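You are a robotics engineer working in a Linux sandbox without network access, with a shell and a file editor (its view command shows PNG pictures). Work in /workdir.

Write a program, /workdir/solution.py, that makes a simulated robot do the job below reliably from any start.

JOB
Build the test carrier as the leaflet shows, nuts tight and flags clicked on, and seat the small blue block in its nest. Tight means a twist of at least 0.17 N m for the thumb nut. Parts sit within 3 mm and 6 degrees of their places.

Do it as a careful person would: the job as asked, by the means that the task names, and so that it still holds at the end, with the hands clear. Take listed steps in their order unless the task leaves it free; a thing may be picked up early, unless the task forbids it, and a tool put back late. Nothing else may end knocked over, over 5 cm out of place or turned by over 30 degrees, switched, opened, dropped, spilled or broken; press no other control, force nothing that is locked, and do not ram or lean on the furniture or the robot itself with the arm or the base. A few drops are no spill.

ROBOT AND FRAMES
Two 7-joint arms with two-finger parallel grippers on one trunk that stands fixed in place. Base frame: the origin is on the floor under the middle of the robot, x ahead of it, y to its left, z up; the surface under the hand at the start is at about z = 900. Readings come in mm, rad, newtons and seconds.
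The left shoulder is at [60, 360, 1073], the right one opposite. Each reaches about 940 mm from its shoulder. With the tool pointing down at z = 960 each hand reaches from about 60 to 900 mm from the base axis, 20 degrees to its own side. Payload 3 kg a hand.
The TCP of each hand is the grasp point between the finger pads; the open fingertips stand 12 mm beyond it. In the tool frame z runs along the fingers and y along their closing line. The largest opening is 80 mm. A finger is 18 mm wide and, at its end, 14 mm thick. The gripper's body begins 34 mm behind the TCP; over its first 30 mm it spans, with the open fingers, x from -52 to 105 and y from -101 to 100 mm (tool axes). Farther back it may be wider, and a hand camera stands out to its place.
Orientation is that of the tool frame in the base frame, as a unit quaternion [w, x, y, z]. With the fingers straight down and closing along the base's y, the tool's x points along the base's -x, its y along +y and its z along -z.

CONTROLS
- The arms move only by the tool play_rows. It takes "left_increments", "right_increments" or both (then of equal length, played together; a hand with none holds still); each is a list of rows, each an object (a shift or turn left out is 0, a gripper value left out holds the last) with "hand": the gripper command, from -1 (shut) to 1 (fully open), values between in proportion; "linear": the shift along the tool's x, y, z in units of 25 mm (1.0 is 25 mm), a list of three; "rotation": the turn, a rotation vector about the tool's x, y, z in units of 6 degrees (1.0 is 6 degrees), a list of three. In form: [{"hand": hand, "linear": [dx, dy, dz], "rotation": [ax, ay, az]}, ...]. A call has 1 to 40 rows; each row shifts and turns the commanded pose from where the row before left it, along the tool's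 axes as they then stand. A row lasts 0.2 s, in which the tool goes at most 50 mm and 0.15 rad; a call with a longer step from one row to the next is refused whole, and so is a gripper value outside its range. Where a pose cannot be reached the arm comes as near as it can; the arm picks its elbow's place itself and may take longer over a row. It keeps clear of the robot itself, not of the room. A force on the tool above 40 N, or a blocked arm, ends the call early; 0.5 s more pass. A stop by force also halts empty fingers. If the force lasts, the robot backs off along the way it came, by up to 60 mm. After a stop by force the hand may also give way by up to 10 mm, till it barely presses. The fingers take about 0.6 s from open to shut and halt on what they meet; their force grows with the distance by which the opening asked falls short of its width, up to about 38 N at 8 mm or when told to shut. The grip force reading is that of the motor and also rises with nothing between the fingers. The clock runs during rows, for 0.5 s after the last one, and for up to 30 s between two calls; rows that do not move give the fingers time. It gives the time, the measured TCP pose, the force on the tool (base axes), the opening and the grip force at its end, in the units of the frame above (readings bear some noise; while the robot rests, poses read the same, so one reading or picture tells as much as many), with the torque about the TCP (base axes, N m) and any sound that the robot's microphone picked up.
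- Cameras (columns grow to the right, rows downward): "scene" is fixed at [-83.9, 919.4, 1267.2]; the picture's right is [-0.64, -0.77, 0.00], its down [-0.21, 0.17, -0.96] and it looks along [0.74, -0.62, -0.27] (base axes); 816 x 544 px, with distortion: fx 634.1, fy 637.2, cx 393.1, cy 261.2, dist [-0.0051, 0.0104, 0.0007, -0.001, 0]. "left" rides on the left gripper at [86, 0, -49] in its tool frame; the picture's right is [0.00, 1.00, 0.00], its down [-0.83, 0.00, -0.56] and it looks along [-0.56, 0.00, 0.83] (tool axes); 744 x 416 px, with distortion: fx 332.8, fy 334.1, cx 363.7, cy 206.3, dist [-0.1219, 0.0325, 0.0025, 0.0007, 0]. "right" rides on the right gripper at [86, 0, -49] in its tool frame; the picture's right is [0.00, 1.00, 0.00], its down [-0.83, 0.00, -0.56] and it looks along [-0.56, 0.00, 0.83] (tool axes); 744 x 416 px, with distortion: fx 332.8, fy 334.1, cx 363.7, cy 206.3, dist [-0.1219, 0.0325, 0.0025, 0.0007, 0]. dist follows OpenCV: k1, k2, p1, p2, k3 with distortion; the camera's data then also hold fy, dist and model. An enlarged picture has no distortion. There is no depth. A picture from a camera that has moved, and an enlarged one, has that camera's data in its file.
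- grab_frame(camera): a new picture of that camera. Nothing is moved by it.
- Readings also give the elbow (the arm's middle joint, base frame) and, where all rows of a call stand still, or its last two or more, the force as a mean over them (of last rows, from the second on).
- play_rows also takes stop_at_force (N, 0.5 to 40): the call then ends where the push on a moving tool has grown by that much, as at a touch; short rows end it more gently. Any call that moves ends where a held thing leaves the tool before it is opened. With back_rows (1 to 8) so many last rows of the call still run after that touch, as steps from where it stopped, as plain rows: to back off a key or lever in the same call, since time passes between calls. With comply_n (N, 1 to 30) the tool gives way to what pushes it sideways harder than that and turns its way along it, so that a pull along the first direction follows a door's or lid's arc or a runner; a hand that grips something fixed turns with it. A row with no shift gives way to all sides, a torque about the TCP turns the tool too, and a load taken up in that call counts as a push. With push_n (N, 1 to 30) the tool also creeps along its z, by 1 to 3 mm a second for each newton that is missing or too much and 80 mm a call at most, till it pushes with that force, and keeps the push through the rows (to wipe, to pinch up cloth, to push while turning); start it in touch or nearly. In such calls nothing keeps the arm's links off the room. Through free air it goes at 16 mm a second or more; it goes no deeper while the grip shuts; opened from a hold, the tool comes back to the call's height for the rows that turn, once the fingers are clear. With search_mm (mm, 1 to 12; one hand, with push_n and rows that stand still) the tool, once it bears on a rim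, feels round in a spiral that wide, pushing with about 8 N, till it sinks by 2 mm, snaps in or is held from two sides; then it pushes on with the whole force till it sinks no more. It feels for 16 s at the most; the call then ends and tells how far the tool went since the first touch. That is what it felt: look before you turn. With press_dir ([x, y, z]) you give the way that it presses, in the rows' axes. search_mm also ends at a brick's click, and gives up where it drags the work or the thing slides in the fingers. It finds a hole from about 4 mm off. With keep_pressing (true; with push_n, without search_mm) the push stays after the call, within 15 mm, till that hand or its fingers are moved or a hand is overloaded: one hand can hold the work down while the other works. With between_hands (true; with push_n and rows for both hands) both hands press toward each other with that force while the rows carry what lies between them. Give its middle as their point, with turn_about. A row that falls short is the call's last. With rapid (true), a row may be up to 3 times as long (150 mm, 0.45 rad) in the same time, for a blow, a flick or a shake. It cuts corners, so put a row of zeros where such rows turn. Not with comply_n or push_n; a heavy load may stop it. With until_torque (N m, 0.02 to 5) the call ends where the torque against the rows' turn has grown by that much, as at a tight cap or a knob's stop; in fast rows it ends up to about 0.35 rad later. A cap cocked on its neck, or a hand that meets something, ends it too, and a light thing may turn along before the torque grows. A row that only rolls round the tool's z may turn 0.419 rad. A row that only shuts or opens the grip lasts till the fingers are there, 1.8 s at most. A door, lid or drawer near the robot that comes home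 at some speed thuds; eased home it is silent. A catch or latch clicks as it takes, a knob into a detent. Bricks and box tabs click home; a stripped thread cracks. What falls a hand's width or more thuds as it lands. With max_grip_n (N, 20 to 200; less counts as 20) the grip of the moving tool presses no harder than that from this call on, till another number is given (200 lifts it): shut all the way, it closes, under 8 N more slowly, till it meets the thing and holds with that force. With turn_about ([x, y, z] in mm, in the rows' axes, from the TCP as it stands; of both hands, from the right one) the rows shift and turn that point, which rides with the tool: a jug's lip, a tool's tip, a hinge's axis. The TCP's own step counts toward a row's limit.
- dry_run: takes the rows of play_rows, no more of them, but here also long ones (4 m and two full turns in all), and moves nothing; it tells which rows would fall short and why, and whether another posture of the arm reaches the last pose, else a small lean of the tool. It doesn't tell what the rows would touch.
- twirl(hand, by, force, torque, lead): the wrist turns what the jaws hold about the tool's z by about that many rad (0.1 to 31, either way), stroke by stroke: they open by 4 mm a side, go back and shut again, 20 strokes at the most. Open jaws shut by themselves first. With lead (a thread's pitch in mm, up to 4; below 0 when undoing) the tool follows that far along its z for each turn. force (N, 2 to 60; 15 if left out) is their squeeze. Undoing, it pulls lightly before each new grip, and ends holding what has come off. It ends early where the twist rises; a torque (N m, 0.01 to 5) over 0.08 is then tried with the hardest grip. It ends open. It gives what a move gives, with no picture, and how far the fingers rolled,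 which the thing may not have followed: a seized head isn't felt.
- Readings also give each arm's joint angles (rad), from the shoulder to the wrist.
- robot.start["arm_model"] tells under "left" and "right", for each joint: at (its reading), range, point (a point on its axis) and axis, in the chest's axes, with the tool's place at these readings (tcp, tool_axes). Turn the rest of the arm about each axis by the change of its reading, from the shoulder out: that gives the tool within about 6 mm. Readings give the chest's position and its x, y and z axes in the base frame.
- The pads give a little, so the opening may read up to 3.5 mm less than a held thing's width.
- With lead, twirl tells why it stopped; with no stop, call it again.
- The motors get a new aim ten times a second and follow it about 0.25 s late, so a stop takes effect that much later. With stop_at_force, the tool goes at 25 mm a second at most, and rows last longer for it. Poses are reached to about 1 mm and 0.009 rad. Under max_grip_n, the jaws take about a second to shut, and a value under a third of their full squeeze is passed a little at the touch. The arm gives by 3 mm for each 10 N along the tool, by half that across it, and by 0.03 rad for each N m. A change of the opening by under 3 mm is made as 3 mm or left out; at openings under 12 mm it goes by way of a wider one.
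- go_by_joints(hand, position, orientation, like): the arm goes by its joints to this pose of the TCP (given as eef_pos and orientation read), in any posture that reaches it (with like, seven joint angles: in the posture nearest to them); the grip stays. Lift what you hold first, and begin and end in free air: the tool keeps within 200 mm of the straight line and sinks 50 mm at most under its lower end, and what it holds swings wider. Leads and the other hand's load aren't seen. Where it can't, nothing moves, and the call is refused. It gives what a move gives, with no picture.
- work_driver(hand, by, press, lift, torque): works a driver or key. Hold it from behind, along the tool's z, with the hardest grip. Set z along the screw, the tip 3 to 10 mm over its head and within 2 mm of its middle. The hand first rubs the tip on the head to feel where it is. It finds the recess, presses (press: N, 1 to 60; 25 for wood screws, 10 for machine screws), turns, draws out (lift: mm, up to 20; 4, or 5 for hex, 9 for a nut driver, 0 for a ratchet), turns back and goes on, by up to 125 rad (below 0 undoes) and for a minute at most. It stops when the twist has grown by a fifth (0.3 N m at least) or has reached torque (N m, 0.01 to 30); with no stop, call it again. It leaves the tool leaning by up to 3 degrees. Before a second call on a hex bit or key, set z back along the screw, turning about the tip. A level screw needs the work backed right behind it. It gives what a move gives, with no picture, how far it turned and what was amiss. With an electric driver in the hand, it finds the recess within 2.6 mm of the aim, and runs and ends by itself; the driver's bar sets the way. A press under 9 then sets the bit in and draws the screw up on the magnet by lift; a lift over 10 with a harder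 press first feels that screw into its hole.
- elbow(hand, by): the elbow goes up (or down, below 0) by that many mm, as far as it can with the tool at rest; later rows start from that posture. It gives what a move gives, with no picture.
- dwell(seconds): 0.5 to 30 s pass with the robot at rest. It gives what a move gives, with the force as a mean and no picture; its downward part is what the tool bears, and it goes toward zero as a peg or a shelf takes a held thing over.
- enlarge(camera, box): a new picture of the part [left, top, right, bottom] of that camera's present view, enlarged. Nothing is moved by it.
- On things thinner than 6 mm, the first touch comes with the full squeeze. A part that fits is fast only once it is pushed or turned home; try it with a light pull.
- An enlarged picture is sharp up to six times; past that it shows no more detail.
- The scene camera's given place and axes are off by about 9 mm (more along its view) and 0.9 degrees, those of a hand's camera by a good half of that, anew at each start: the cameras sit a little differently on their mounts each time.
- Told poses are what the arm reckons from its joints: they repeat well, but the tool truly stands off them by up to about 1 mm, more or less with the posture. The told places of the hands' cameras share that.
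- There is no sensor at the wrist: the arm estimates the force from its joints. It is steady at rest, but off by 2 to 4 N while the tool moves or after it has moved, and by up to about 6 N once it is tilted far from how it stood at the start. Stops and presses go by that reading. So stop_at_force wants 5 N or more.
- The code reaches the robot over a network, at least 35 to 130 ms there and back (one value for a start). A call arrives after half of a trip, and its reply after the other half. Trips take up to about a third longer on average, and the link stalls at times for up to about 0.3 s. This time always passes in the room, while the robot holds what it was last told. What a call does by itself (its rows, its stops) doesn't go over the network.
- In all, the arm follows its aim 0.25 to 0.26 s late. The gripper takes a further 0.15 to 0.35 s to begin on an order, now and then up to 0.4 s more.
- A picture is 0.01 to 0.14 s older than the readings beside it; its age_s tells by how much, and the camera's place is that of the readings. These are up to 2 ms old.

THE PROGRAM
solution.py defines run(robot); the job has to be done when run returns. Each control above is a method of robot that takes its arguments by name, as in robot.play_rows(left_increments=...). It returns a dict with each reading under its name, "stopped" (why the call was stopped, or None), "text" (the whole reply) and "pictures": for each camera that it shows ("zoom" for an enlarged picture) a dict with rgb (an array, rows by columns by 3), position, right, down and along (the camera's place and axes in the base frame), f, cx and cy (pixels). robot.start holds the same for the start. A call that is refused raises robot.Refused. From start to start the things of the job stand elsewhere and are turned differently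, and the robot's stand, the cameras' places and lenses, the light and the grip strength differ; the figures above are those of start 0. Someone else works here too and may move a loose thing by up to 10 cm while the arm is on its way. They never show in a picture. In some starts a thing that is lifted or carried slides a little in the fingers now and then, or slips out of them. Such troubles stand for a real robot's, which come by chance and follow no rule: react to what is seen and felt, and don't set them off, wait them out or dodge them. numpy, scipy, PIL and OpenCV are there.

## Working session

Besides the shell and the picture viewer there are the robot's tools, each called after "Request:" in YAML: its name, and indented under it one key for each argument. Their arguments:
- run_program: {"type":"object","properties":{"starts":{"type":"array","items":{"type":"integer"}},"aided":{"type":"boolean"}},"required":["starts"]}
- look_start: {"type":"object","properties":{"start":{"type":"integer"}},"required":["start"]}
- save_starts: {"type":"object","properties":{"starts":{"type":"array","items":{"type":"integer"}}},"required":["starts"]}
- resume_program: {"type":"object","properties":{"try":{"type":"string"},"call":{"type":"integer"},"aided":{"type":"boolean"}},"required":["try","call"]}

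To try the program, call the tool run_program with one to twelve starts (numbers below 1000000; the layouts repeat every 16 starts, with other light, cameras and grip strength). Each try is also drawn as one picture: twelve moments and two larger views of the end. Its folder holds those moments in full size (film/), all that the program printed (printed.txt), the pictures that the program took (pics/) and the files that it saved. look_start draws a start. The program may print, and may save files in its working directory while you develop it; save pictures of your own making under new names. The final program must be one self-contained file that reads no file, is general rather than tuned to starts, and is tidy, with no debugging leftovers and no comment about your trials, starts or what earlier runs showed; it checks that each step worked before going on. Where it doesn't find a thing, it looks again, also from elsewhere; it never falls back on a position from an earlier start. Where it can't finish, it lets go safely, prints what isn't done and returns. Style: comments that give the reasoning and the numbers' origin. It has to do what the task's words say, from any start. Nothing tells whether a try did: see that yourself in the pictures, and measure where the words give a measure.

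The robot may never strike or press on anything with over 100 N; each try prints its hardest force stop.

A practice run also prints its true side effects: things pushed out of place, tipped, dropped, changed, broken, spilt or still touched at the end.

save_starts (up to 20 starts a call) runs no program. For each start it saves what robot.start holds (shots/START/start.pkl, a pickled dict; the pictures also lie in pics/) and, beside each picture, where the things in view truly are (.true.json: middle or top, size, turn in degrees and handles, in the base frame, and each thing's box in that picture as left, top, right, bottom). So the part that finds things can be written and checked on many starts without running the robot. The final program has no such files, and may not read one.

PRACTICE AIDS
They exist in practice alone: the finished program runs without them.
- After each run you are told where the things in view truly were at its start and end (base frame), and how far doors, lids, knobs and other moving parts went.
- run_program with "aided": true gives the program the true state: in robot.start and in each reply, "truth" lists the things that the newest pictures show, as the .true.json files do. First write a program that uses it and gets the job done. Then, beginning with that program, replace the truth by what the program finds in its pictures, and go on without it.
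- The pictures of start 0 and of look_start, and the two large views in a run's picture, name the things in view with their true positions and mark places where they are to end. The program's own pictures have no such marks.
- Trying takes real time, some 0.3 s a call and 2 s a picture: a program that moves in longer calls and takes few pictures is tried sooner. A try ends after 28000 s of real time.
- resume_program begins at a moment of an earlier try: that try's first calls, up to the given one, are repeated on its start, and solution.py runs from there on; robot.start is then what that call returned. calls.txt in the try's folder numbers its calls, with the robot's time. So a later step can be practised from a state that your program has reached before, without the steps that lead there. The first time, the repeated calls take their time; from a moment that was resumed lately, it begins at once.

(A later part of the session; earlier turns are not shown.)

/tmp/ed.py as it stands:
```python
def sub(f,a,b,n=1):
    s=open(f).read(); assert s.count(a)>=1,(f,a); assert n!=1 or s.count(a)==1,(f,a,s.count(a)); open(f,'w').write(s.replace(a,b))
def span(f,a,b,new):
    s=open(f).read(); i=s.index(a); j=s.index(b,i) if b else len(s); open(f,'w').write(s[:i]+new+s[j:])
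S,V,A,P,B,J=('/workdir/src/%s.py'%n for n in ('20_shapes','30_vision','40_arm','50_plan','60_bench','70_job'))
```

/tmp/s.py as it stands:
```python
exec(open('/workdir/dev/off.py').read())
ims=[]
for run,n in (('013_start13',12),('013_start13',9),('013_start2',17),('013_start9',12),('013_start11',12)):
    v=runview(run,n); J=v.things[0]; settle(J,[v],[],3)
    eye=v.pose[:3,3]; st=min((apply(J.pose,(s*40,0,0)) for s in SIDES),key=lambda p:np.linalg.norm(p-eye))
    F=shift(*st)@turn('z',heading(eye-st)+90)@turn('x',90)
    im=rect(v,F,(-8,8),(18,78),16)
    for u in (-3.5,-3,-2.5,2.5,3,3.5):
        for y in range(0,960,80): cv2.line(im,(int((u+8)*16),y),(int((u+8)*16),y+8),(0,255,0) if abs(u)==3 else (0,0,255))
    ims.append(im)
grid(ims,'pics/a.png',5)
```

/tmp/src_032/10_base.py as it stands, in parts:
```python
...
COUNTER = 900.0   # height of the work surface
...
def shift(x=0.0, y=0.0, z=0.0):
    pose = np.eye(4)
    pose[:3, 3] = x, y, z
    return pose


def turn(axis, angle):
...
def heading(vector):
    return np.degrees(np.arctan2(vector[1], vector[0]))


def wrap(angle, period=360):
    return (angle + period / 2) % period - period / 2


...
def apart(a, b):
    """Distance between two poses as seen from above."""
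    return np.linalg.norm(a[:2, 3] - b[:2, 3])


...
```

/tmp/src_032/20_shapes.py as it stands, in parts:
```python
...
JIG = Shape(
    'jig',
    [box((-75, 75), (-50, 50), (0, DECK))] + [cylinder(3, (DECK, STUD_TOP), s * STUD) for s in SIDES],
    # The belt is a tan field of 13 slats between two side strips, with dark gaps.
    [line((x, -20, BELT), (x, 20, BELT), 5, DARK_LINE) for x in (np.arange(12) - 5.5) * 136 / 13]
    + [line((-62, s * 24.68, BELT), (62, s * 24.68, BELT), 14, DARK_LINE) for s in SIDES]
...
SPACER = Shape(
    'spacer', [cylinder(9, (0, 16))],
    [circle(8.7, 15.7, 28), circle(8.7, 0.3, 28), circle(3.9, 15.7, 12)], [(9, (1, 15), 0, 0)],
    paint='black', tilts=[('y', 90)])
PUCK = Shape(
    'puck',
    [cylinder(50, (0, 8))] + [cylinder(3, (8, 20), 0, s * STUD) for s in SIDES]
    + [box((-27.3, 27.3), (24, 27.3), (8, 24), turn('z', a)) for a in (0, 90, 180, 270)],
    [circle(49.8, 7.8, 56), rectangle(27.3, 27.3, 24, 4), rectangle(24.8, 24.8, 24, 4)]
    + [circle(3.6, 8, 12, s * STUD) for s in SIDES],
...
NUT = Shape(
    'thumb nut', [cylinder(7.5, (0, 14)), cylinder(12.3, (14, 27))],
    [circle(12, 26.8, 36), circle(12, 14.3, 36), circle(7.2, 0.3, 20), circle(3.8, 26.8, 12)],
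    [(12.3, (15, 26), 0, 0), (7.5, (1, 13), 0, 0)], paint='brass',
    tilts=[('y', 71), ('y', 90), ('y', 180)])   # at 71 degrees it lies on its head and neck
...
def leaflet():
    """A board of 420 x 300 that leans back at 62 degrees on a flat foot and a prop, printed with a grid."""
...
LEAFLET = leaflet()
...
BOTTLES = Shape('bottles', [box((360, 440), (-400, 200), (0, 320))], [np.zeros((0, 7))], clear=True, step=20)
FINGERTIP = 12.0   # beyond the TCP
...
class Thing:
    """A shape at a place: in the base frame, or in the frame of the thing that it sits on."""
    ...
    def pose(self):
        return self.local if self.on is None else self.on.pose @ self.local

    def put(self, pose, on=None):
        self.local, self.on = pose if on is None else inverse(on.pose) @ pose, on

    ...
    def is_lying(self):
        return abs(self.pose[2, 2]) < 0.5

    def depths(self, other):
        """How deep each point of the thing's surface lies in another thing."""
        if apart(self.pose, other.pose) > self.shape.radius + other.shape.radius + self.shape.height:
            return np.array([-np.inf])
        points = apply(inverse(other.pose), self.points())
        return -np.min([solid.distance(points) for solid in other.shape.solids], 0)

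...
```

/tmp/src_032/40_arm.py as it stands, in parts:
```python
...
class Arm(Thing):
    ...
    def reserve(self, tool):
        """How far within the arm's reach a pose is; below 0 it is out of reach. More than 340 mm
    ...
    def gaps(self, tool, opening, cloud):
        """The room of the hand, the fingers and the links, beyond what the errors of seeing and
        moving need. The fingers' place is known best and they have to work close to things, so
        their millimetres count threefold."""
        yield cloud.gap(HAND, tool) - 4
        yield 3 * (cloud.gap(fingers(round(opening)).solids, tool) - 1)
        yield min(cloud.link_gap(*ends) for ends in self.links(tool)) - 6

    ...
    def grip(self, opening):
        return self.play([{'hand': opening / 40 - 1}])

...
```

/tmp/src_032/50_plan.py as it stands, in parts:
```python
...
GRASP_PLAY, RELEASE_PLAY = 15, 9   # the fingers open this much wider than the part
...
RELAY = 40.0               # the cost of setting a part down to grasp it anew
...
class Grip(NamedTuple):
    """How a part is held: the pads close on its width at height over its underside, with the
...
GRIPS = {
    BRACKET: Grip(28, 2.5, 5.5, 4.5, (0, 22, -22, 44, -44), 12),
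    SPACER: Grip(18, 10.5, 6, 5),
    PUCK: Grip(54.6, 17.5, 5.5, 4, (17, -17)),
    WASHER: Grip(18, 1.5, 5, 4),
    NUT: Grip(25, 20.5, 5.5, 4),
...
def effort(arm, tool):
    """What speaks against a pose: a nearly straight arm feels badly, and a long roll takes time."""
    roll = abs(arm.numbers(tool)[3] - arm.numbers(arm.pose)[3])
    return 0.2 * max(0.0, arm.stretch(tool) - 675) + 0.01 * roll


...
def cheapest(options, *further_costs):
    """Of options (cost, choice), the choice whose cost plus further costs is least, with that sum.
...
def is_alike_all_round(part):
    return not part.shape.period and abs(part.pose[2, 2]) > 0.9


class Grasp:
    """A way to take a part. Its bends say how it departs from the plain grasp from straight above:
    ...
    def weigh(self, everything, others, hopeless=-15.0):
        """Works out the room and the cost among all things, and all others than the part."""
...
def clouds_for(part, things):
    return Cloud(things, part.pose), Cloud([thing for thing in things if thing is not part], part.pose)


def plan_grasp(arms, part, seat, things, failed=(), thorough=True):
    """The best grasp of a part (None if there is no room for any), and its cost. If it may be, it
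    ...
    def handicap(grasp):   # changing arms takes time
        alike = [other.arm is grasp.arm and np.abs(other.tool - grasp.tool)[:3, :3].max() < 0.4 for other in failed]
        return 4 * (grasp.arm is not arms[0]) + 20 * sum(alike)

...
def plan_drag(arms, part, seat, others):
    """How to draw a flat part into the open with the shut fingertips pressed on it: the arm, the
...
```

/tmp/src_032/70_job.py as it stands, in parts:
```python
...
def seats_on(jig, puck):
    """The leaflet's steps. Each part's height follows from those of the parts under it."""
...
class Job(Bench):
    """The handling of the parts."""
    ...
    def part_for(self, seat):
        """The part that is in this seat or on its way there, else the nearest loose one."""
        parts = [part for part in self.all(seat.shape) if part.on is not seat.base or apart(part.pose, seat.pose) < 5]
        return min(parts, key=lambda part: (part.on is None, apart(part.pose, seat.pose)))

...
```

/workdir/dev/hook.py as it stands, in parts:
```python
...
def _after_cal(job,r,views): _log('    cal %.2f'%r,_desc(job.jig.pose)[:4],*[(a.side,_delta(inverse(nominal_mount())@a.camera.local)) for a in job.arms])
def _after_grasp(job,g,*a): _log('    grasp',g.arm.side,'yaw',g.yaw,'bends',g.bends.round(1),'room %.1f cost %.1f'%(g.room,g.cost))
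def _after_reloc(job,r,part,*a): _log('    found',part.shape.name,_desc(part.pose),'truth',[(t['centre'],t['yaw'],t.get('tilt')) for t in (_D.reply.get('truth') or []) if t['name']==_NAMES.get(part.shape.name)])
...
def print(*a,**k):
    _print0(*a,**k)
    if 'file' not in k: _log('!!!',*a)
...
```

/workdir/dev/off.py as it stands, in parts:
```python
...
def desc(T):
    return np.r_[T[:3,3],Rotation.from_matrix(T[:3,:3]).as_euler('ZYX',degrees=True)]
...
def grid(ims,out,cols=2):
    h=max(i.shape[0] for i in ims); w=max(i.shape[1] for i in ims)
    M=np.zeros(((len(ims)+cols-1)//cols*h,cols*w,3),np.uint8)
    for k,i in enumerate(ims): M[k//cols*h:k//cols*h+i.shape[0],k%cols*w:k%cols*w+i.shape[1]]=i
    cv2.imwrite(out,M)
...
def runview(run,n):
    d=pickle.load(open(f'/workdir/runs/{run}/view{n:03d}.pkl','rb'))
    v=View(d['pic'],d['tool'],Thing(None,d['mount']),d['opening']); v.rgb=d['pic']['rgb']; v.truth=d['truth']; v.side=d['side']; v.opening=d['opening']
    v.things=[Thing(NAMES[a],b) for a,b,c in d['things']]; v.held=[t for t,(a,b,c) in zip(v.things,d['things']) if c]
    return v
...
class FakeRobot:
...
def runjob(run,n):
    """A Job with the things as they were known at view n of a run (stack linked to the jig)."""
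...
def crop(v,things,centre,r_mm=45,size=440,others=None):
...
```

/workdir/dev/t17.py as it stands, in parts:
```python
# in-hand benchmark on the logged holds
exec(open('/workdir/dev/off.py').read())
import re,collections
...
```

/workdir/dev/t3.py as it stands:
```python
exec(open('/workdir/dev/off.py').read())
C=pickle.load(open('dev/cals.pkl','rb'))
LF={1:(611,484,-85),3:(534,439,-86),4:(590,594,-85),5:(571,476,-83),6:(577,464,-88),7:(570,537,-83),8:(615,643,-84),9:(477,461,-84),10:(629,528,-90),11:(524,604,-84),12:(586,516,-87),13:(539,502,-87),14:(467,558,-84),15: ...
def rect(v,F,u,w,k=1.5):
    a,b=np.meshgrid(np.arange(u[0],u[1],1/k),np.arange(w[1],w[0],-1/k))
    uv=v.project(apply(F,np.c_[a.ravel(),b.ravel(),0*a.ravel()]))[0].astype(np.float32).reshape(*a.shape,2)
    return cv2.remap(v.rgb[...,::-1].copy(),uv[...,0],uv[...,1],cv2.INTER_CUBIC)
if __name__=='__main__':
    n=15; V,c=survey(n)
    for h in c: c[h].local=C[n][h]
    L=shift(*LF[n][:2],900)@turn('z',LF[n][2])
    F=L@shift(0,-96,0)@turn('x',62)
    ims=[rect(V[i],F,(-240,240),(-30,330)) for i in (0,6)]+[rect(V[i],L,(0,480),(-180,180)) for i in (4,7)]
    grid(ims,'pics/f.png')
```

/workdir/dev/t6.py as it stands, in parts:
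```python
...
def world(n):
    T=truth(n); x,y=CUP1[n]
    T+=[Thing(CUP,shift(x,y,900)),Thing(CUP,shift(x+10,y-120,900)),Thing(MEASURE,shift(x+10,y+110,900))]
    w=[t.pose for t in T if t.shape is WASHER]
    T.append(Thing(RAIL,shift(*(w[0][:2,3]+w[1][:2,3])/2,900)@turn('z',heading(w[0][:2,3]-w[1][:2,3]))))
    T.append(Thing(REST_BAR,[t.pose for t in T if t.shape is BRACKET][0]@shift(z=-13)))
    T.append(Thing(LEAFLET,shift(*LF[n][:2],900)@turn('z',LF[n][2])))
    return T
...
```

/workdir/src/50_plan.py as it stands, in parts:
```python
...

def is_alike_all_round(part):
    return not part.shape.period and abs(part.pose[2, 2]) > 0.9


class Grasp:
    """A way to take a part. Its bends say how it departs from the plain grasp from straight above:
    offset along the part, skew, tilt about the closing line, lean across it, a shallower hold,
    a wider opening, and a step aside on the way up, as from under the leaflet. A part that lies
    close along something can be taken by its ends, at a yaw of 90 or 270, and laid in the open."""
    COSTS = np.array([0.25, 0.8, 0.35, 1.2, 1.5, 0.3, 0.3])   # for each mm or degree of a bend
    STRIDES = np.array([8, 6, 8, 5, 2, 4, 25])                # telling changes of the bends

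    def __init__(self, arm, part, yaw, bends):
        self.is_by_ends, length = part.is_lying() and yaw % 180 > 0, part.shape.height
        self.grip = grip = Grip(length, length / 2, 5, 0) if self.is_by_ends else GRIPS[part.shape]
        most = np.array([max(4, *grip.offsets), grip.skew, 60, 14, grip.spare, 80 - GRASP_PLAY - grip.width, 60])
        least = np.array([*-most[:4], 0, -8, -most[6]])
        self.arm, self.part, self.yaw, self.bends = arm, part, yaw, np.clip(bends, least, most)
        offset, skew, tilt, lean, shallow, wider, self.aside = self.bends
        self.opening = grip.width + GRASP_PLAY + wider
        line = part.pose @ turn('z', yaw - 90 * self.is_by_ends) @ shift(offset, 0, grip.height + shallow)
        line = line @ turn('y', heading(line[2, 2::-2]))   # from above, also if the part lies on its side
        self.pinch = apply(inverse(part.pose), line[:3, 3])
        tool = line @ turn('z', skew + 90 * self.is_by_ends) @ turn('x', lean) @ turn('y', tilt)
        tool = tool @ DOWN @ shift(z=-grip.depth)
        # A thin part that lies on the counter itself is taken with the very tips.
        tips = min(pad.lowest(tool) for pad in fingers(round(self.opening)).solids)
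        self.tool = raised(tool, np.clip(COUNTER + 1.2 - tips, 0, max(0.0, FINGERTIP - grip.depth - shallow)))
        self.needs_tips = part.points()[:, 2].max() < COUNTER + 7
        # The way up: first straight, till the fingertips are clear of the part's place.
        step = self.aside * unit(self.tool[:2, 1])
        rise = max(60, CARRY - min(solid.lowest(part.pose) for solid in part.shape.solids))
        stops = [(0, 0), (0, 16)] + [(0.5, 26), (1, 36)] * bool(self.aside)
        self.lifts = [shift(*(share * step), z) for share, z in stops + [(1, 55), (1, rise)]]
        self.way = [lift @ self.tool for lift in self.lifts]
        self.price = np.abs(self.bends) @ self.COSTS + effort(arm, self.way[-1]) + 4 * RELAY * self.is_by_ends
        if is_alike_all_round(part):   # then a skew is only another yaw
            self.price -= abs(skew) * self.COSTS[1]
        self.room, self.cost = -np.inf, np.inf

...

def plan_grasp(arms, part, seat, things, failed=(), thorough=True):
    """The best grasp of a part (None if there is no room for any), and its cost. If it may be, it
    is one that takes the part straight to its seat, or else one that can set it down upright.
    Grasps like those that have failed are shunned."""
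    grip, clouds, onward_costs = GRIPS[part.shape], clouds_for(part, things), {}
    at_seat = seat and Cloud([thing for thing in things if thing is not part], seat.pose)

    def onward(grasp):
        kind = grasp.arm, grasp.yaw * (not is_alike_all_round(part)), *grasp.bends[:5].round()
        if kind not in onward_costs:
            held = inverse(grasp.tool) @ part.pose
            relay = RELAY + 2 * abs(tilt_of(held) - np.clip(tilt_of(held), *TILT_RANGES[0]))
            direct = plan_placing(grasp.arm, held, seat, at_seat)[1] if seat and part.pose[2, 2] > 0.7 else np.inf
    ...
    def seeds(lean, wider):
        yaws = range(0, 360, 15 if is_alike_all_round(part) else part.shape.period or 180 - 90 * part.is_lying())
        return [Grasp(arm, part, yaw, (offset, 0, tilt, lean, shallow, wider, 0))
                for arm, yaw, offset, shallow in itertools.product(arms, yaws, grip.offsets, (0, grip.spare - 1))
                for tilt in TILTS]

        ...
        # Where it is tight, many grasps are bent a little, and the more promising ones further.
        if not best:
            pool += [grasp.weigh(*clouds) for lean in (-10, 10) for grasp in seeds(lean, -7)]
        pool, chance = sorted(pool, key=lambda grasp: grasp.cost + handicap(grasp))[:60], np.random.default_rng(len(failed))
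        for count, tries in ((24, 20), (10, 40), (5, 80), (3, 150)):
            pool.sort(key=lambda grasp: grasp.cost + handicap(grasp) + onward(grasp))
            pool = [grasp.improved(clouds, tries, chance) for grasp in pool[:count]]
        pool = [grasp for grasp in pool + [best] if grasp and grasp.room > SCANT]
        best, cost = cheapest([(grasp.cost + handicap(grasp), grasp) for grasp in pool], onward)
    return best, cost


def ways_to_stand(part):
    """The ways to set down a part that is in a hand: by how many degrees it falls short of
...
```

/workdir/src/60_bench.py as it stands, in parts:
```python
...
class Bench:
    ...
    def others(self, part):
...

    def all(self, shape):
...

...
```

```bash
cd /workdir; export OMP_NUM_THREADS=1 OPENBLAS_NUM_THREADS=1; sed -n 170,226p runs/032_start1046/log.txt | cut -c1-190 | grep -v "fit v" ; sed -n 170,226p runs/032_start1046/log.txt | cut -c1-150 | grep "fit v" | sort -k3 -r | head -8; cat > /tmp/c5.py <<'E'
exec(open('/workdir/dev/off.py').read())
run='032_start1046'
ims=[]
for n in (30,31,32,33,34,35,36,39,40,41,42,43):
    v=runview(run,n)
    ims.append(crop(v,[],(597,-12,909),45,330))
    cv2.putText(ims[-1],str(n),(5,20),0,0.7,(0,255,0),2)
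grid(ims,'/tmp/a.png',4)
E
python /tmp/c5.py
```

```text
> relocate spacer [439 real, 39 cpu]
> search [439 real, 39 cpu]
  #101 t224 l play_ n6 hand80 [ 580.5   31.2 1110.6  -42.7   19.9    0.1] F [2.8, -0.5, -0.8] w 79.4 J [-0.2, 0.4, 1.0] sw 75 (2s) 
  #102 look 30 left
  #103 t227 l play_ n11 hand80 [ 588.3   17.8 1109.4 -102.2   20.1   -0.3] F [0.2, -1.2, 0.1] w 79.4 J [-0.6, 0.3, 1.3] sw 72 (3s) 
  #104 look 31 left
  #105 t232 l play_ n22 hand80 [ 562.    28.3 1109.7   33.2   19.8   -0.1] F [3.2, 0.6, -0.3] w 79.4 J [0.0, 0.5, 0.8] sw 65 (5s) 
  #106 look 32 left
    recheck v30 jig 0.2; puck 1.2; flag 1.3; washer rail 0.3; washer 0.1; washer 0.3;
  #107 t245 l play_ n7 hand80 [ 563.9   22.6 1010.4   34.    -9.6   -0.1] F [-0.8, -1.5, 1.7] w 79.4 J [-0.2, 0.2, 0.9] sw 52 (9s) 
  #108 look 33 left
  #109 t248 l play_ n11 hand80 [ 610.    33.3 1009.9  -29.2  -10.1    0. ] F [0.0, -1.0, 1.0] w 79.4 J [-0.4, 0.5, 1.0] sw 106 (3s) 
  #110 look 34 left
  #111 t251 l play_ n11 hand80 [ 642.1    0.4 1009.6  -88.   -10.     0.3] F [0.5, -0.2, 1.6] w 79.4 J [-0.2, 0.8, 1.0] sw 120 (2s) 
  #112 look 35 left
    found spacer [604.5 -14.4 909.  163.7  90.    0. ] truth [([604.0, 115.0, 937.0], -21.0, 0), ([597.0, -12.0, 909.0], 75.0, 90)]
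> pick spacer [490 real, 52 cpu]
     fit v33 0.96 spacer [604.5 -14.4 908.4 163.7  90.    0. ] ERR [-0.2 -0.2 -0.6] yaw -0.0 truetilt 90;
     fit v33 0.96 spacer [589.1 -10.  908.3 -15.8  90.    0. ] ERR [-0.2 -0.2 -0.7] yaw 0.0 truetilt 90;
     fit v33 0.68 spacer [ 602.1   -2.9  909.  -107.2   90.     0. ] ERR [2.8 1.5 0. ] yaw 0.0 truetilt 90;
     fit v33 0.65 spacer [ 596.7   -1.3  908.8 -103.2   90.     0. ] ERR [-2.1  2.9 -0.2] yaw -0.0 truetilt 90;
     fit v33 0.63 spacer [597.3 -17.9 909.   70.7  90.    0. ] ERR [2.9 1.6 0. ] yaw 0.0 truetilt 90;
     fit v33 0.63 spacer [593.  -16.8 908.9  75.3  90.    0. ] ERR [-2.   2.9 -0.1] yaw -0.0 truetilt 90;
     fit v33 0.63 spacer [ 602.5   -2.8  909.1 -108.7   90.     0. ] ERR [2.9 1.7 0.1] yaw 0.0 truetilt 90;
     fit v33 0.62 spacer [594.6 -20.1 908.7  74.   90.    0. ] ERR [-0.2 -0.4 -0.3] yaw 0.0 truetilt 90;
```

View /tmp/a.png

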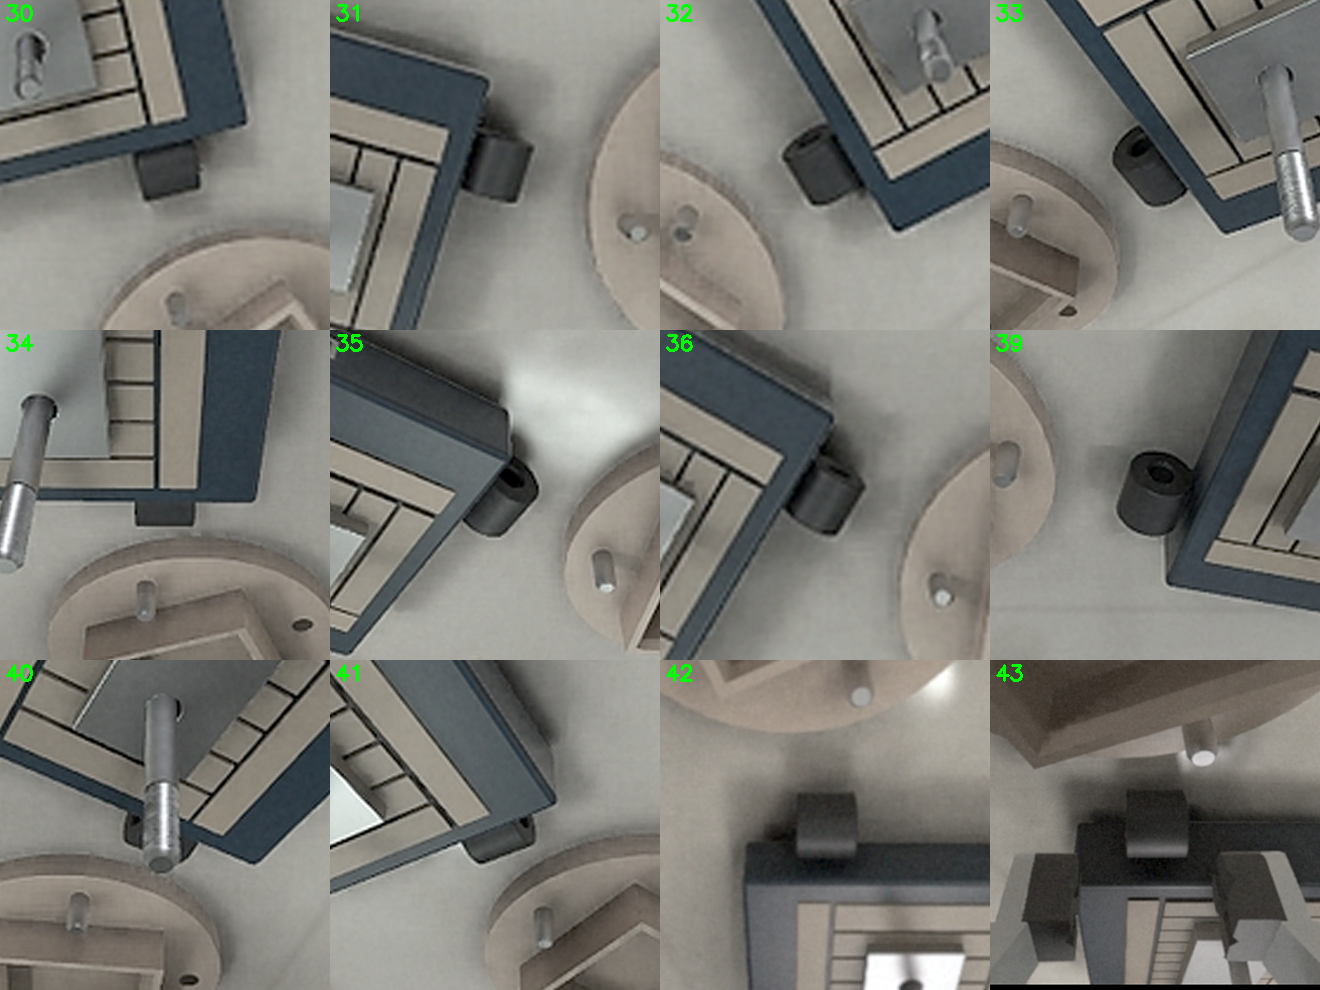

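```bash
cd /workdir; export OMP_NUM_THREADS=1 OPENBLAS_NUM_THREADS=1; cat > /tmp/c6.py <<'E'
exec(open('/workdir/dev/off.py').read())
job,v=runjob('032_start1046',35)
part=[t for t in job.all(SPACER) if t.on is None][0]
part.put(shift(604.5,-14.4,909)@turn('z',163.7)@turn('y',90))
puck,=job.all(PUCK); seat=seats_on(job.jig,puck)[1]
clouds=clouds_for(part,job.things)
for arm in job.arms:
  for yaw in (90,270):
    for off in (-4,0,4):
        g=Grasp(arm,part,yaw,(off,0,0,0,0,0,0)).weigh(*clouds,-100); print(arm.side,yaw,off,'%.1f'%g.room,np.array(list(arm.gaps(g.tool,g.opening,clouds[0]))),'%.1f'%arm.reserve(g.tool),desc(g.tool))
t=time.time(); g,c=plan_grasp(job.arms,part,seat,job.things); print(g and (g.arm.side,g.yaw,g.bends,g.room),c,time.time()-t)
E
python /tmp/c6.py 2>&1 | grep -v -i gimbal; cat dev/t15.py; cat dev/t17.py | head -40
```

```text
left 90 -4 -5.8 [11.05 -5.81 98.1 ] 92.5 [596.82 -12.15 918.    73.7    0.   180.  ]
left 90 0 -8.6 [11.05 -8.58 97.6 ] 92.1 [596.82 -12.15 914.    73.7    0.   180.  ]
left 90 4 -8.6 [11.05 -8.58 97.5 ] 92.0 [596.82 -12.15 913.2   73.7    0.   180.  ]
left 270 -4 -8.6 [ 3.58 -8.58 97.5 ] -3.4 [ 596.82  -12.15  913.2  -106.3     0.   -180.  ]
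left 270 0 -8.6 [ 3.58 -8.58 97.6 ] -3.4 [ 596.82  -12.15  914.   -106.3     0.   -180.  ]
left 270 4 -5.8 [ 3.58 -5.81 98.1 ] -3.4 [ 596.82  -12.15  918.   -106.3     0.   -180.  ]
right 90 -4 -25.8 [ 11.05  -5.81 205.92] -25.8 [596.82 -12.15 918.    73.7    0.   180.  ]
right 90 0 -25.8 [ 11.05  -8.58 205.77] -25.8 [596.82 -12.15 914.    73.7    0.   180.  ]
right 90 4 -25.8 [ 11.05  -8.58 205.75] -25.8 [596.82 -12.15 913.2   73.7    0.   180.  ]
right 270 -4 -8.6 [  3.58  -8.58 205.75] 90.6 [ 596.82  -12.15  913.2  -106.3     0.   -180.  ]
right 270 0 -8.6 [  3.58  -8.58 205.77] 90.7 [ 596.82  -12.15  914.   -106.3     0.   -180.  ]
right 270 4 -5.8 [  3.58  -5.81 205.92] 91.2 [ 596.82  -12.15  918.   -106.3     0.   -180.  ]
None inf 9.835830926895142
exec(open('/workdir/dev/t6.py').read().split("if __name__=='__main__':\n  st")[0])
class R:
    def __init__(s,n): s.start=pickle.load(open(f'shots/{n}/start.pkl','rb'))
def bend(a,tool):
    (last,wrist),(_,elbow),_=a.links(tool); f=unit(wrist-elbow); ahead=unit(wrist-a.shoulder); side=unit(np.cross((0,0,1),ahead)); n=np.cross(side,f)
    return np.degrees(np.arcsin(tool[:3,2]@n))
for n in map(int,sys.argv[1:]) if sys.argv[1:] else range(16):
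    T=world(n); job=Job(R(n)); job.seen=T; arms=job.arms
    V,c=survey(n); V=V[:8]
    for h in c: c[h].local=C[n][h]
    job.counter=Overhead(V,*WORK_AREA,[T[-1]]).bare_counter([t for t in T if t.shape in GRIPS])
    st=job.all(LEAFLET)[0]; T.append(Thing(BOTTLES,turn("z",-heading(st.pose[:,0])),st)); jig=job.all(JIG)[0]; puck=job.all(PUCK)[0]; out=[]; t0=time.time()
    for seat in seats_on(jig,puck):
        part=job.part_for(seat)
        for rep in range(2):
            g,_=plan_grasp(arms,part,seat,T)
            others=Cloud(job.others(part),seat.pose)
            if g is None: out.append(part.shape.name+':NONE'); break
            held=inverse(g.tool)@part.pose; pl,c=plan_placing(g.arm,held,seat,others)
            b=''.join(' %s%.0f'%(k,v) for k,v in zip(('o','sk','t','ln','sh','w','side'),g.bends) if abs(v)>=0.8 and not(k=='o' and part is puck) and not (k=='sk' and not part.shape.period))
            bb=min(bend(g.arm,w) for w in g.way)
            s='%s %s'%(part.shape.name.split()[-1][:3],g.arm.side[0].upper())+b+(' R%.0f'%g.room if g.room<7 else '')+(' B%.0f'%bb if bb<20 else '')+(' RELAY' if c>1.5*RELAY else (' d%.0f'%pl[1] if pl[1]>13 else '')+(' c%.0f'%c if c>12 else ''))
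            if len(s)>6 and (g.cost>15 or c>12): out.append(s)
            if c<=1.5*RELAY: break
            old=part.pose; part.local,part.on=held,g.arm; t1=time.time()
            keep=g.arm.readings; g.arm.readings=dict(keep); g.arm.readings[g.arm.side+'_eef_pos']=g.way[-1][:3,3]
            tool,short=plan_staging(arms,part,seat,job.others(part),*job.counter); g.arm.readings=keep
            part.put(tool@held); out.append('->%s %.0fs'%(desc(part.pose)[[0,1,3]].round(),time.time()-t1))
        part.put(seat.pose@shift(z=-6*(seat.shape is NUT)),seat.base)
        if seat.shape in (NUT,FLAG):
            a,f,l=job.free_rolls(part,28 if seat.shape is NUT else 37.6,33 if seat.shape is NUT else 2)
            if f-l<150: out.append('%s span %s %.0f..%.0f'%(seat.shape.name[-4:],a.side[0],f,l))
    print(n,'%.0fs'%(time.time()-t0),' | '.join(out),flush=True)
# in-hand benchmark on the logged holds
exec(open('/workdir/dev/off.py').read())
import re,collections
R=collections.defaultdict(list); t0=time.time()
NM={'bracket':'belt bracket','puck':'carrier puck','spacer':'spacer','washer':'washer','block':'small block','thumb nut':'thumb nut','flag':'sensor flag'}
for f in sorted(glob.glob('runs/'+sys.argv[1]+'/log.txt')):
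    run=f.split('/')[1]
    for l in open(f):
        m=re.match(r'\s+hold v(\d+) (\S+)',l)
        if not m: continue
        job,v=runjob(run,int(m[1]))
        if not v.held: continue
        p,=v.held; tr=[t for t in v.truth if t['name']==NM[p.shape.name]]
        if not tr: continue
        m0=job.find_hold(v,p); mid=apply(p.pose,(0,0,p.shape.height/2)); t=min(tr,key=lambda t:np.linalg.norm(mid-t['centre'])); e=mid-t['centre']
        dt=np.degrees(np.arccos(min(1,p.pose[2,2])))-t['tilt']; dy=wrap(heading(p.pose[:,0])-t['yaw'],p.shape.period or 1e-6)
        if abs(dt)<90: R[p.shape.name].append((m0,np.hypot(*e[:2]),abs(e[2]),abs(dt),abs(dy)))
        if np.linalg.norm(e)>2.6 or m0<.75 or 90>abs(dt)>6: print(run,m[1],p.shape.name,'%.2f'%m0,e.round(1),'dt %.0f (true %d) dy %.1f'%(dt,t['tilt'],dy))
for k,a in R.items(): a=np.array(a); print(k,len(a),'mean',a.mean(0),'max',a.max(0))
print(time.time()-t0)
```

```bash
cd /workdir; export OMP_NUM_THREADS=1 OPENBLAS_NUM_THREADS=1; cat > /tmp/e3.py <<'E'
exec(open('/tmp/ed.py').read())
sub(P,'''def is_alike_all_round(part):
    return not part.shape.period and abs(part.pose[2, 2]) > 0.9
''','''def is_alike_all_round(part):
    return not part.shape.period and abs(part.pose[2, 2]) > 0.9


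def grip_of(part, by_ends):
    """A part that lies close along something can only be taken by its ends, and laid in the open."""
    length = part.shape.height
    return Grip(length, length / 2, 5, 0, (0, 7, -7)) if by_ends else GRIPS[part.shape]
''')
sub(P,'''    a wider opening, and a step aside on the way up, as from under the leaflet. A part that lies
    close along something can be taken by its ends, at a yaw of 90 or 270, and laid in the open."""''','''    a wider opening, and a step aside on the way up, as from under the leaflet. At a yaw of 90 or
    270, a lying part is taken by its ends."""''')
span(P,'''        self.is_by_ends, length =''','''        self.pinch = apply''','''        by_ends = part.is_lying() and yaw % 180 > 0
        self.grip = grip = grip_of(part, by_ends)
        most = np.array([max(4, *grip.offsets), grip.skew, 60, 14, grip.spare, 80 - GRASP_PLAY - grip.width, 60])
        least = np.array([*-most[:4], -8 * (part.is_lying() and not by_ends), -8, -most[6]])
        self.arm, self.part, self.yaw, self.bends = arm, part, yaw, np.clip(bends, least, most)
        offset, skew, tilt, lean, shallow, wider, self.aside = self.bends
        self.opening = grip.width + GRASP_PLAY + wider
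        line = part.pose @ turn('z', yaw) @ shift(offset, 0, grip.height + shallow) @ turn('z', -90 * by_ends)
        line = line @ turn('y', heading(line[2, 2::-2]))   # from above, also if the part lies on its side
''')
sub(P,"skew + 90 * self.is_by_ends","skew + 90 * by_ends")
sub(P,"effort(arm, self.way[-1]) + 4 * RELAY * self.is_by_ends","effort(arm, self.way[-1])")
sub(P,"max(0.0, FINGERTIP - grip.depth - shallow)","max(0.0, FINGERTIP - grip.depth - shallow)")
sub(P,"def plan_grasp(arms, part, seat, things, failed=(), thorough=True):","def plan_grasp(arms, part, seat, things, failed=(), thorough=True, by_ends=False):")
sub(P,"grip, clouds, onward_costs = GRIPS[part.shape], clouds_for","grip, clouds, onward_costs = grip_of(part, by_ends), clouds_for")
sub(P,"yaws = range(0, 360, 15 if is_alike_all_round(part) else part.shape.period or 180 - 90 * part.is_lying())","yaws = range(90 * by_ends, 360, 15 if is_alike_all_round(part) else part.shape.period or 180)")
sub(P,'''        best, cost = cheapest([(grasp.cost + handicap(grasp), grasp) for grasp in pool], onward)
    return best, cost
''','''        best, cost = cheapest([(grasp.cost + handicap(grasp), grasp) for grasp in pool], onward)
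    if thorough and not best and part.is_lying() and not by_ends:
        return plan_grasp(arms, part, seat, things, failed, by_ends=True)
    return best, cost
''')
E
python /tmp/e3.py; grep -n "is_by_ends" src/*; python /tmp/c6.py 2>&1 | grep -v -i gimbal; sed -n 1,40p dev/t6.py
```

```text
left 90 -4 -17.8 [  8.54 -17.81  93.94] 91.9 [597.94  -8.32 914.    73.7    0.   180.  ]
left 90 0 -8.6 [11.05 -8.58 97.6 ] 92.1 [596.82 -12.15 914.    73.7    0.   180.  ]
left 90 4 3.0 [ 14.09   3.   101.26] 92.2 [595.7  -15.99 914.    73.7    0.   180.  ]
left 270 -4 -3.8 [  3.58   3.   101.26] -3.8 [ 595.7   -15.99  914.   -106.3     0.   -180.  ]
left 270 0 -8.6 [ 3.58 -8.58 97.6 ] -3.4 [ 596.82  -12.15  914.   -106.3     0.   -180.  ]
left 270 4 -17.8 [  3.58 -17.81  93.94] -3.1 [ 597.94   -8.32  914.   -106.3     0.   -180.  ]
right 90 -4 -25.5 [  8.54 -17.81 201.92] -25.5 [597.94  -8.32 914.    73.7    0.   180.  ]
right 90 0 -25.8 [ 11.05  -8.58 205.77] -25.8 [596.82 -12.15 914.    73.7    0.   180.  ]
right 90 4 -26.0 [ 14.09   3.   209.64] -26.0 [595.7  -15.99 914.    73.7    0.   180.  ]
right 270 -4 3.0 [  3.58   3.   209.64] 90.4 [ 595.7   -15.99  914.   -106.3     0.   -180.  ]
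right 270 0 -8.6 [  3.58  -8.58 205.77] 90.7 [ 596.82  -12.15  914.   -106.3     0.   -180.  ]
right 270 4 -17.8 [  3.58 -17.81 201.92] 91.0 [ 597.94   -8.32  914.   -106.3     0.   -180.  ]
('left', 90, array([3.91, 0.  , 0.  , 0.  , 0.  , 0.  , 0.  ]), np.float64(3.0)) 51.595904905563415 17.701653242111206
exec(open('/workdir/dev/t3.py').read().split("if __name__")[0])
CUP1={0:(800,370),1:(800,220),2:(700,220),3:(700,170),4:(750,320),5:(750,220),6:(750,220),7:(750,270),8:(800,370),9:(650,170),10:(800,270),11:(700,320),12:(750,220),13:(700,220),14:(650,320),15:(800,170)}
LF.update({0:(630,653,-86.5),2:(540,501,-85.5)})
def world(n):
    T=truth(n); x,y=CUP1[n]
    T+=[Thing(CUP,shift(x,y,900)),Thing(CUP,shift(x+10,y-120,900)),Thing(MEASURE,shift(x+10,y+110,900))]
    w=[t.pose for t in T if t.shape is WASHER]
    T.append(Thing(RAIL,shift(*(w[0][:2,3]+w[1][:2,3])/2,900)@turn('z',heading(w[0][:2,3]-w[1][:2,3]))))
    T.append(Thing(REST_BAR,[t.pose for t in T if t.shape is BRACKET][0]@shift(z=-13)))
    T.append(Thing(LEAFLET,shift(*LF[n][:2],900)@turn('z',LF[n][2])))
    return T
if __name__=='__main__':
  st={}
  for n in range(16):
    V,c=survey(n); V=V[:8]; T=world(n)
    for h in c: c[h].local=C[n][h]
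    t0=time.time()
    O=Overhead(V,(300,1050),(-450,550),[T[-1]])
    for s in (JIG,CUP,MEASURE,RAIL,BRACKET,PUCK,BLOCK,NUT,FLAG,SPACER,WASHER):
        tr=[t for t in T if t.shape is s]; good=[];bad=[]
        for P,sc in O.candidates(s,shift(z=tr[0].pose[2,3]),len(tr)+4):
            t=Thing(s,P); q=fit([(v,t) for v in V],{t:(4,4,0,0,0,4 if s.period else 0)},(4,2.5,1.5),[T[-1]]) or 0
            d=min(apart(t.pose,u.pose) for u in tr)
            if d<5: good.append((sc,q,d,n))
            elif d>s.radius: bad.append((sc,q,n,min(T,key=lambda u:apart(t.pose,u.pose)).shape.name if min(apart(t.pose,u.pose) for u in T)<45 else str(desc(t.pose)[:2].round())))
        if len(good)<len(tr): print('MISSED',n,s.name)
        g,b=st.setdefault(s.name,([],[])); g+=good; b+=bad
    print(n,round(time.time()-t0,1),end='; ')
  print()
  for k,(g,b) in st.items():
    g=np.array(g); print(k,'score %.2f..%.2f match %.2f..%.2f sum min %.2f (start %d) err max %.1f'%(g[:,0].min(),g[:,0].max(),g[:,1].min(),g[:,1].max(),g[:,:2].sum(1).min(),g[g[:,:2].sum(1).argmin(),3],g[:,2].max()))
    print('    ',[('%.2f %.2f'%x[:2],*x[2:]) for x in sorted(b,key=lambda x:-x[0]-x[1])[:4]])
```

```bash
cd /workdir; export OMP_NUM_THREADS=1 OPENBLAS_NUM_THREADS=1; cat > dev/t21.py <<'E'
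# fallen small parts that have rolled against something: is there a grasp?
import warnings; warnings.simplefilter('ignore')
exec(open('/workdir/dev/t6.py').read().split("if __name__=='__main__':\n  st")[0])
rng=np.random.default_rng(int(sys.argv[1])); t00=time.time(); N=0; bad=0
while time.time()-t00<float(sys.argv[2]):
    n=int(rng.integers(16)); T=world(n); job=Job(FakeRobot(n)); job.seen=T
    st=job.all(LEAFLET)[0]; T.append(Thing(BOTTLES,turn("z",-heading(st.pose[:,0])),st)); jig=job.all(JIG)[0]; puck=job.all(PUCK)[0]
    seats=seats_on(jig,puck); k=rng.choice([1,2,4,5,6,7,8,9])
    for seat in seats[:k]:
        p=job.part_for(seat); p.put(seat.pose@shift(z=-6*(seat.shape is NUT)),seat.base)
    seat=seats[k]; part=job.part_for(seat); others=job.others(part)
    stances=part.shape.stances([COUNTER]); stances=[s for s,t in zip(stances,[0]+[t[1] for t in part.shape.tilts]) if t!=45 and not(part.shape is NUT and t==90)]
    s=stances[rng.integers(len(stances))]
    near=[t for t in others if t.on is None and t.shape is not BOTTLES and apart(t.pose,jig.pose)<330]
    target=jig if rng.random()<.5 else near[rng.integers(len(near))]
    a=rng.uniform(0,360); d=turn('z',a)[:2,0]; p0=target.pose[:2,3]+d*(target.shape.radius+30)
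    yaw=rng.uniform(0,360) if rng.random()<.5 else heading(target.pose[:,0])+90*rng.integers(4)
    def at(p): return shift(*p)@turn('z',yaw)@s
    def hits(p):
        t=Thing(part.shape,at(p)); return any(t.depths(o).max()>-0.2 for o in others)
    if hits(p0): continue
    p=p0
    for _ in range(300):
        if hits(p-d*.5): break
        p=p-d*.5
    else: continue
    part.put(at(p)); t0=time.time(); N+=1
    g,c=plan_grasp(job.arms,part,seat,job.things)
    info='%d %s tilt %.0f at %s yaw %.0f by %s:'%(n,part.shape.name,np.degrees(np.arccos(part.pose[2,2])),p.round(),wrap(yaw-heading(target.pose[:,0])),target.shape.name)
    if not g:
        dr=part.shape.is_flat and plan_drag(job.arms,part,seat,others)
        bad+=not dr; print(info,'DRAG' if dr else 'NONE','%.0fs'%(time.time()-t0),flush=True)
        if not dr: pickle.dump([(t.shape.name,t.pose,t is part) for t in T],open('/tmp/none_%s_%d.pkl'%(sys.argv[1],N),'wb'))
    elif g.room<1 or np.abs(g.bends[[1,3]]).max()>7: print(info,g.yaw,g.bends.round(),'room %.1f'%g.room,'%.0fs'%(time.time()-t0),flush=True)
print(N,'cases',bad,'without a way')
E
(python dev/t21.py 1 480 > /tmp/m1.txt &  python dev/t21.py 2 480 > /tmp/m2.txt; wait); cat /tmp/m1.txt /tmp/m2.txt
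```

```text
13 flag tilt 90 at [566.  23.] yaw 151 by jig: NONE 26s
0 washer tilt 0 at [747. 212.] yaw 0 by jig: NONE 23s
14 washer tilt 0 at [416. 154.] yaw -29 by jig: NONE 26s
10 flag tilt 180 at [659. 157.] yaw 146 by jig: 330 [  4.   0. -10.  11.   0.  -8.   0.] room -0.1 19s
14 washer tilt 0 at [652. 240.] yaw -130 by cup: NONE 13s
12 washer tilt 0 at [536. 205.] yaw 0 by bracket rest: 90 [-0.  0.  0.  0.  0.  0.  0.] room 0.6 17s
3 flag tilt 180 at [573. -73.] yaw -135 by jig: 45 [ 4. -0.  0.  0.  0.  0.  0.] room 0.6 17s
12 washer tilt 0 at [735. 349.] yaw 94 by spirit measure: NONE 9s
8 thumb nut tilt 0 at [768. 335.] yaw 90 by cup: NONE 11s
5 flag tilt 90 at [631.  52.] yaw -172 by jig: 270 [ 7.  0. 10.  0.  0.  0.  0.] room 0.6 26s
1 washer tilt 0 at [526. -72.] yaw 90 by flag: 135 [0 0 0 0 0 0 0] room 0.6 9s
5 washer tilt 0 at [534. 142.] yaw 90 by jig: 285 [0 0 0 0 0 0 0] room 0.6 12s
2 flag tilt 180 at [415.  50.] yaw 90 by washer rail: 240 [ -4.   5. -19.   0.   0.   0.   0.] room 0.6 10s
14 flag tilt 180 at [617. 203.] yaw 48 by cup: NONE 17s
10 flag tilt 180 at [709. -26.] yaw -69 by flag: 75 [-4.  6. -5. -1.  0.  0.  0.] room 0.6 11s
7 thumb nut tilt 0 at [734. 315.] yaw 0 by cup: NONE 6s
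6 washer tilt 0 at [822. -85.] yaw -180 by block: 285 [-2.  0. -6.  0.  0.  0. 23.] room -1.0 9s
6 washer tilt 0 at [447. -33.] yaw -162 by flag: 15 [3. 3. 0. 0. 0. 0. 0.] room 0.6 12s
12 washer tilt 0 at [635.  66.] yaw -180 by jig: NONE 23s
7 thumb nut tilt 71 at [688.  98.] yaw -180 by block: NONE 30s
2 thumb nut tilt 180 at [602. 127.] yaw 164 by jig: 45 [-2. -5. -0.  0.  0.  0.  0.] room 0.6 22s
11 spacer tilt 90 at [638. 147.] yaw -180 by jig: 90 [ 0.  0. 14.  0.  0.  0.  0.] room 0.6 23s
3 flag tilt 90 at [741. 268.] yaw 43 by spirit measure: NONE 10s
10 washer tilt 0 at [609.  28.] yaw 9 by jig: NONE 24s
12 washer tilt 0 at [571.  -5.] yaw 0 by jig: 0 [ 4. -0.  3.  0.  0.  0.  0.] room 0.3 22s
35 cases 12 without a way
13 washer tilt 0 at [575.  28.] yaw -156 by jig: NONE 23s
2 flag tilt 180 at [717. 260.] yaw -176 by cup: NONE 9s
6 thumb nut tilt 180 at [612. 191.] yaw -110 by bracket rest: 120 [ 0. -6.  0. -4.  0.  0.  0.] room 0.6 25s
10 washer tilt 0 at [544. 152.] yaw -90 by washer rail: 180 [2. 2. 0. 0. 0. 0. 0.] room 0.6 13s
9 washer tilt 0 at [532.   2.] yaw -90 by jig: NONE 24s
1 flag tilt 90 at [777. 257.] yaw 0 by cup: NONE 14s
3 washer tilt 0 at [504. -75.] yaw 53 by jig: 120 [-3.  8.  0.  0.  0.  0.  0.] room 0.6 20s
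1 washer tilt 0 at [697.  38.] yaw -90 by jig: NONE 24s
1 flag tilt 180 at [682. 131.] yaw 127 by jig: NONE 22s
8 washer tilt 0 at [837. 354.] yaw -180 by cup: NONE 10s
0 thumb nut tilt 180 at [852. 240.] yaw -112 by cup: NONE 8s
15 washer tilt 0 at [824. 202.] yaw 159 by cup: NONE 7s
0 flag tilt 0 at [755. 175.] yaw 90 by jig: 0 [ 4.  1. -0. 13.  1.  0.  0.] room 4.7 15s
4 spacer tilt 90 at [652. 341.] yaw -150 by bracket rest: NONE 20s
0 washer tilt 0 at [712. 140.] yaw -90 by jig: 90 [4. 4. 3. 0. 0. 0. 0.] room -0.1 15s
15 flag tilt 0 at [803. 251.] yaw -162 by spirit measure: NONE 7s
5 washer tilt 0 at [512.  64.] yaw -180 by jig: NONE 19s
8 thumb nut tilt 71 at [812. 294.] yaw 141 by cup: NONE 14s
15 spacer tilt 0 at [779. 281.] yaw -180 by spirit measure: NONE 7s
14 washer tilt 0 at [497.  49.] yaw -90 by jig: 270 [-2.  0.  0.  0.  0.  0.  0.] room 0.6 17s
8 flag tilt 180 at [729. 216.] yaw -88 by block: NONE 19s
14 spacer tilt 90 at [506. 220.] yaw 165 by jig: 180 [  0.   8. -10.   6.   1.   0.   0.] room 0.6 10s
7 flag tilt 180 at [662. 251.] yaw -112 by bracket rest: NONE 22s
15 flag tilt 180 at [765. 145.] yaw 83 by cup: NONE 11s
14 washer tilt 0 at [349. 127.] yaw -90 by washer rail: 0 [-1. -1.  2.  0.  0.  0.  0.] room 0.6 11s
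10 spacer tilt 90 at [541. 119.] yaw -116 by washer: 180 [  0.   0. -26.   8.   0.   0.   0.] room 0.6 6s
4 washer tilt 0 at [740. 359.] yaw 65 by cup: NONE 11s
0 flag tilt 180 at [658. 299.] yaw -12 by jig: 345 [  4.  -3. -22.   0.   0.   0.   0.] room 0.6 18s
39 cases 18 without a way
```

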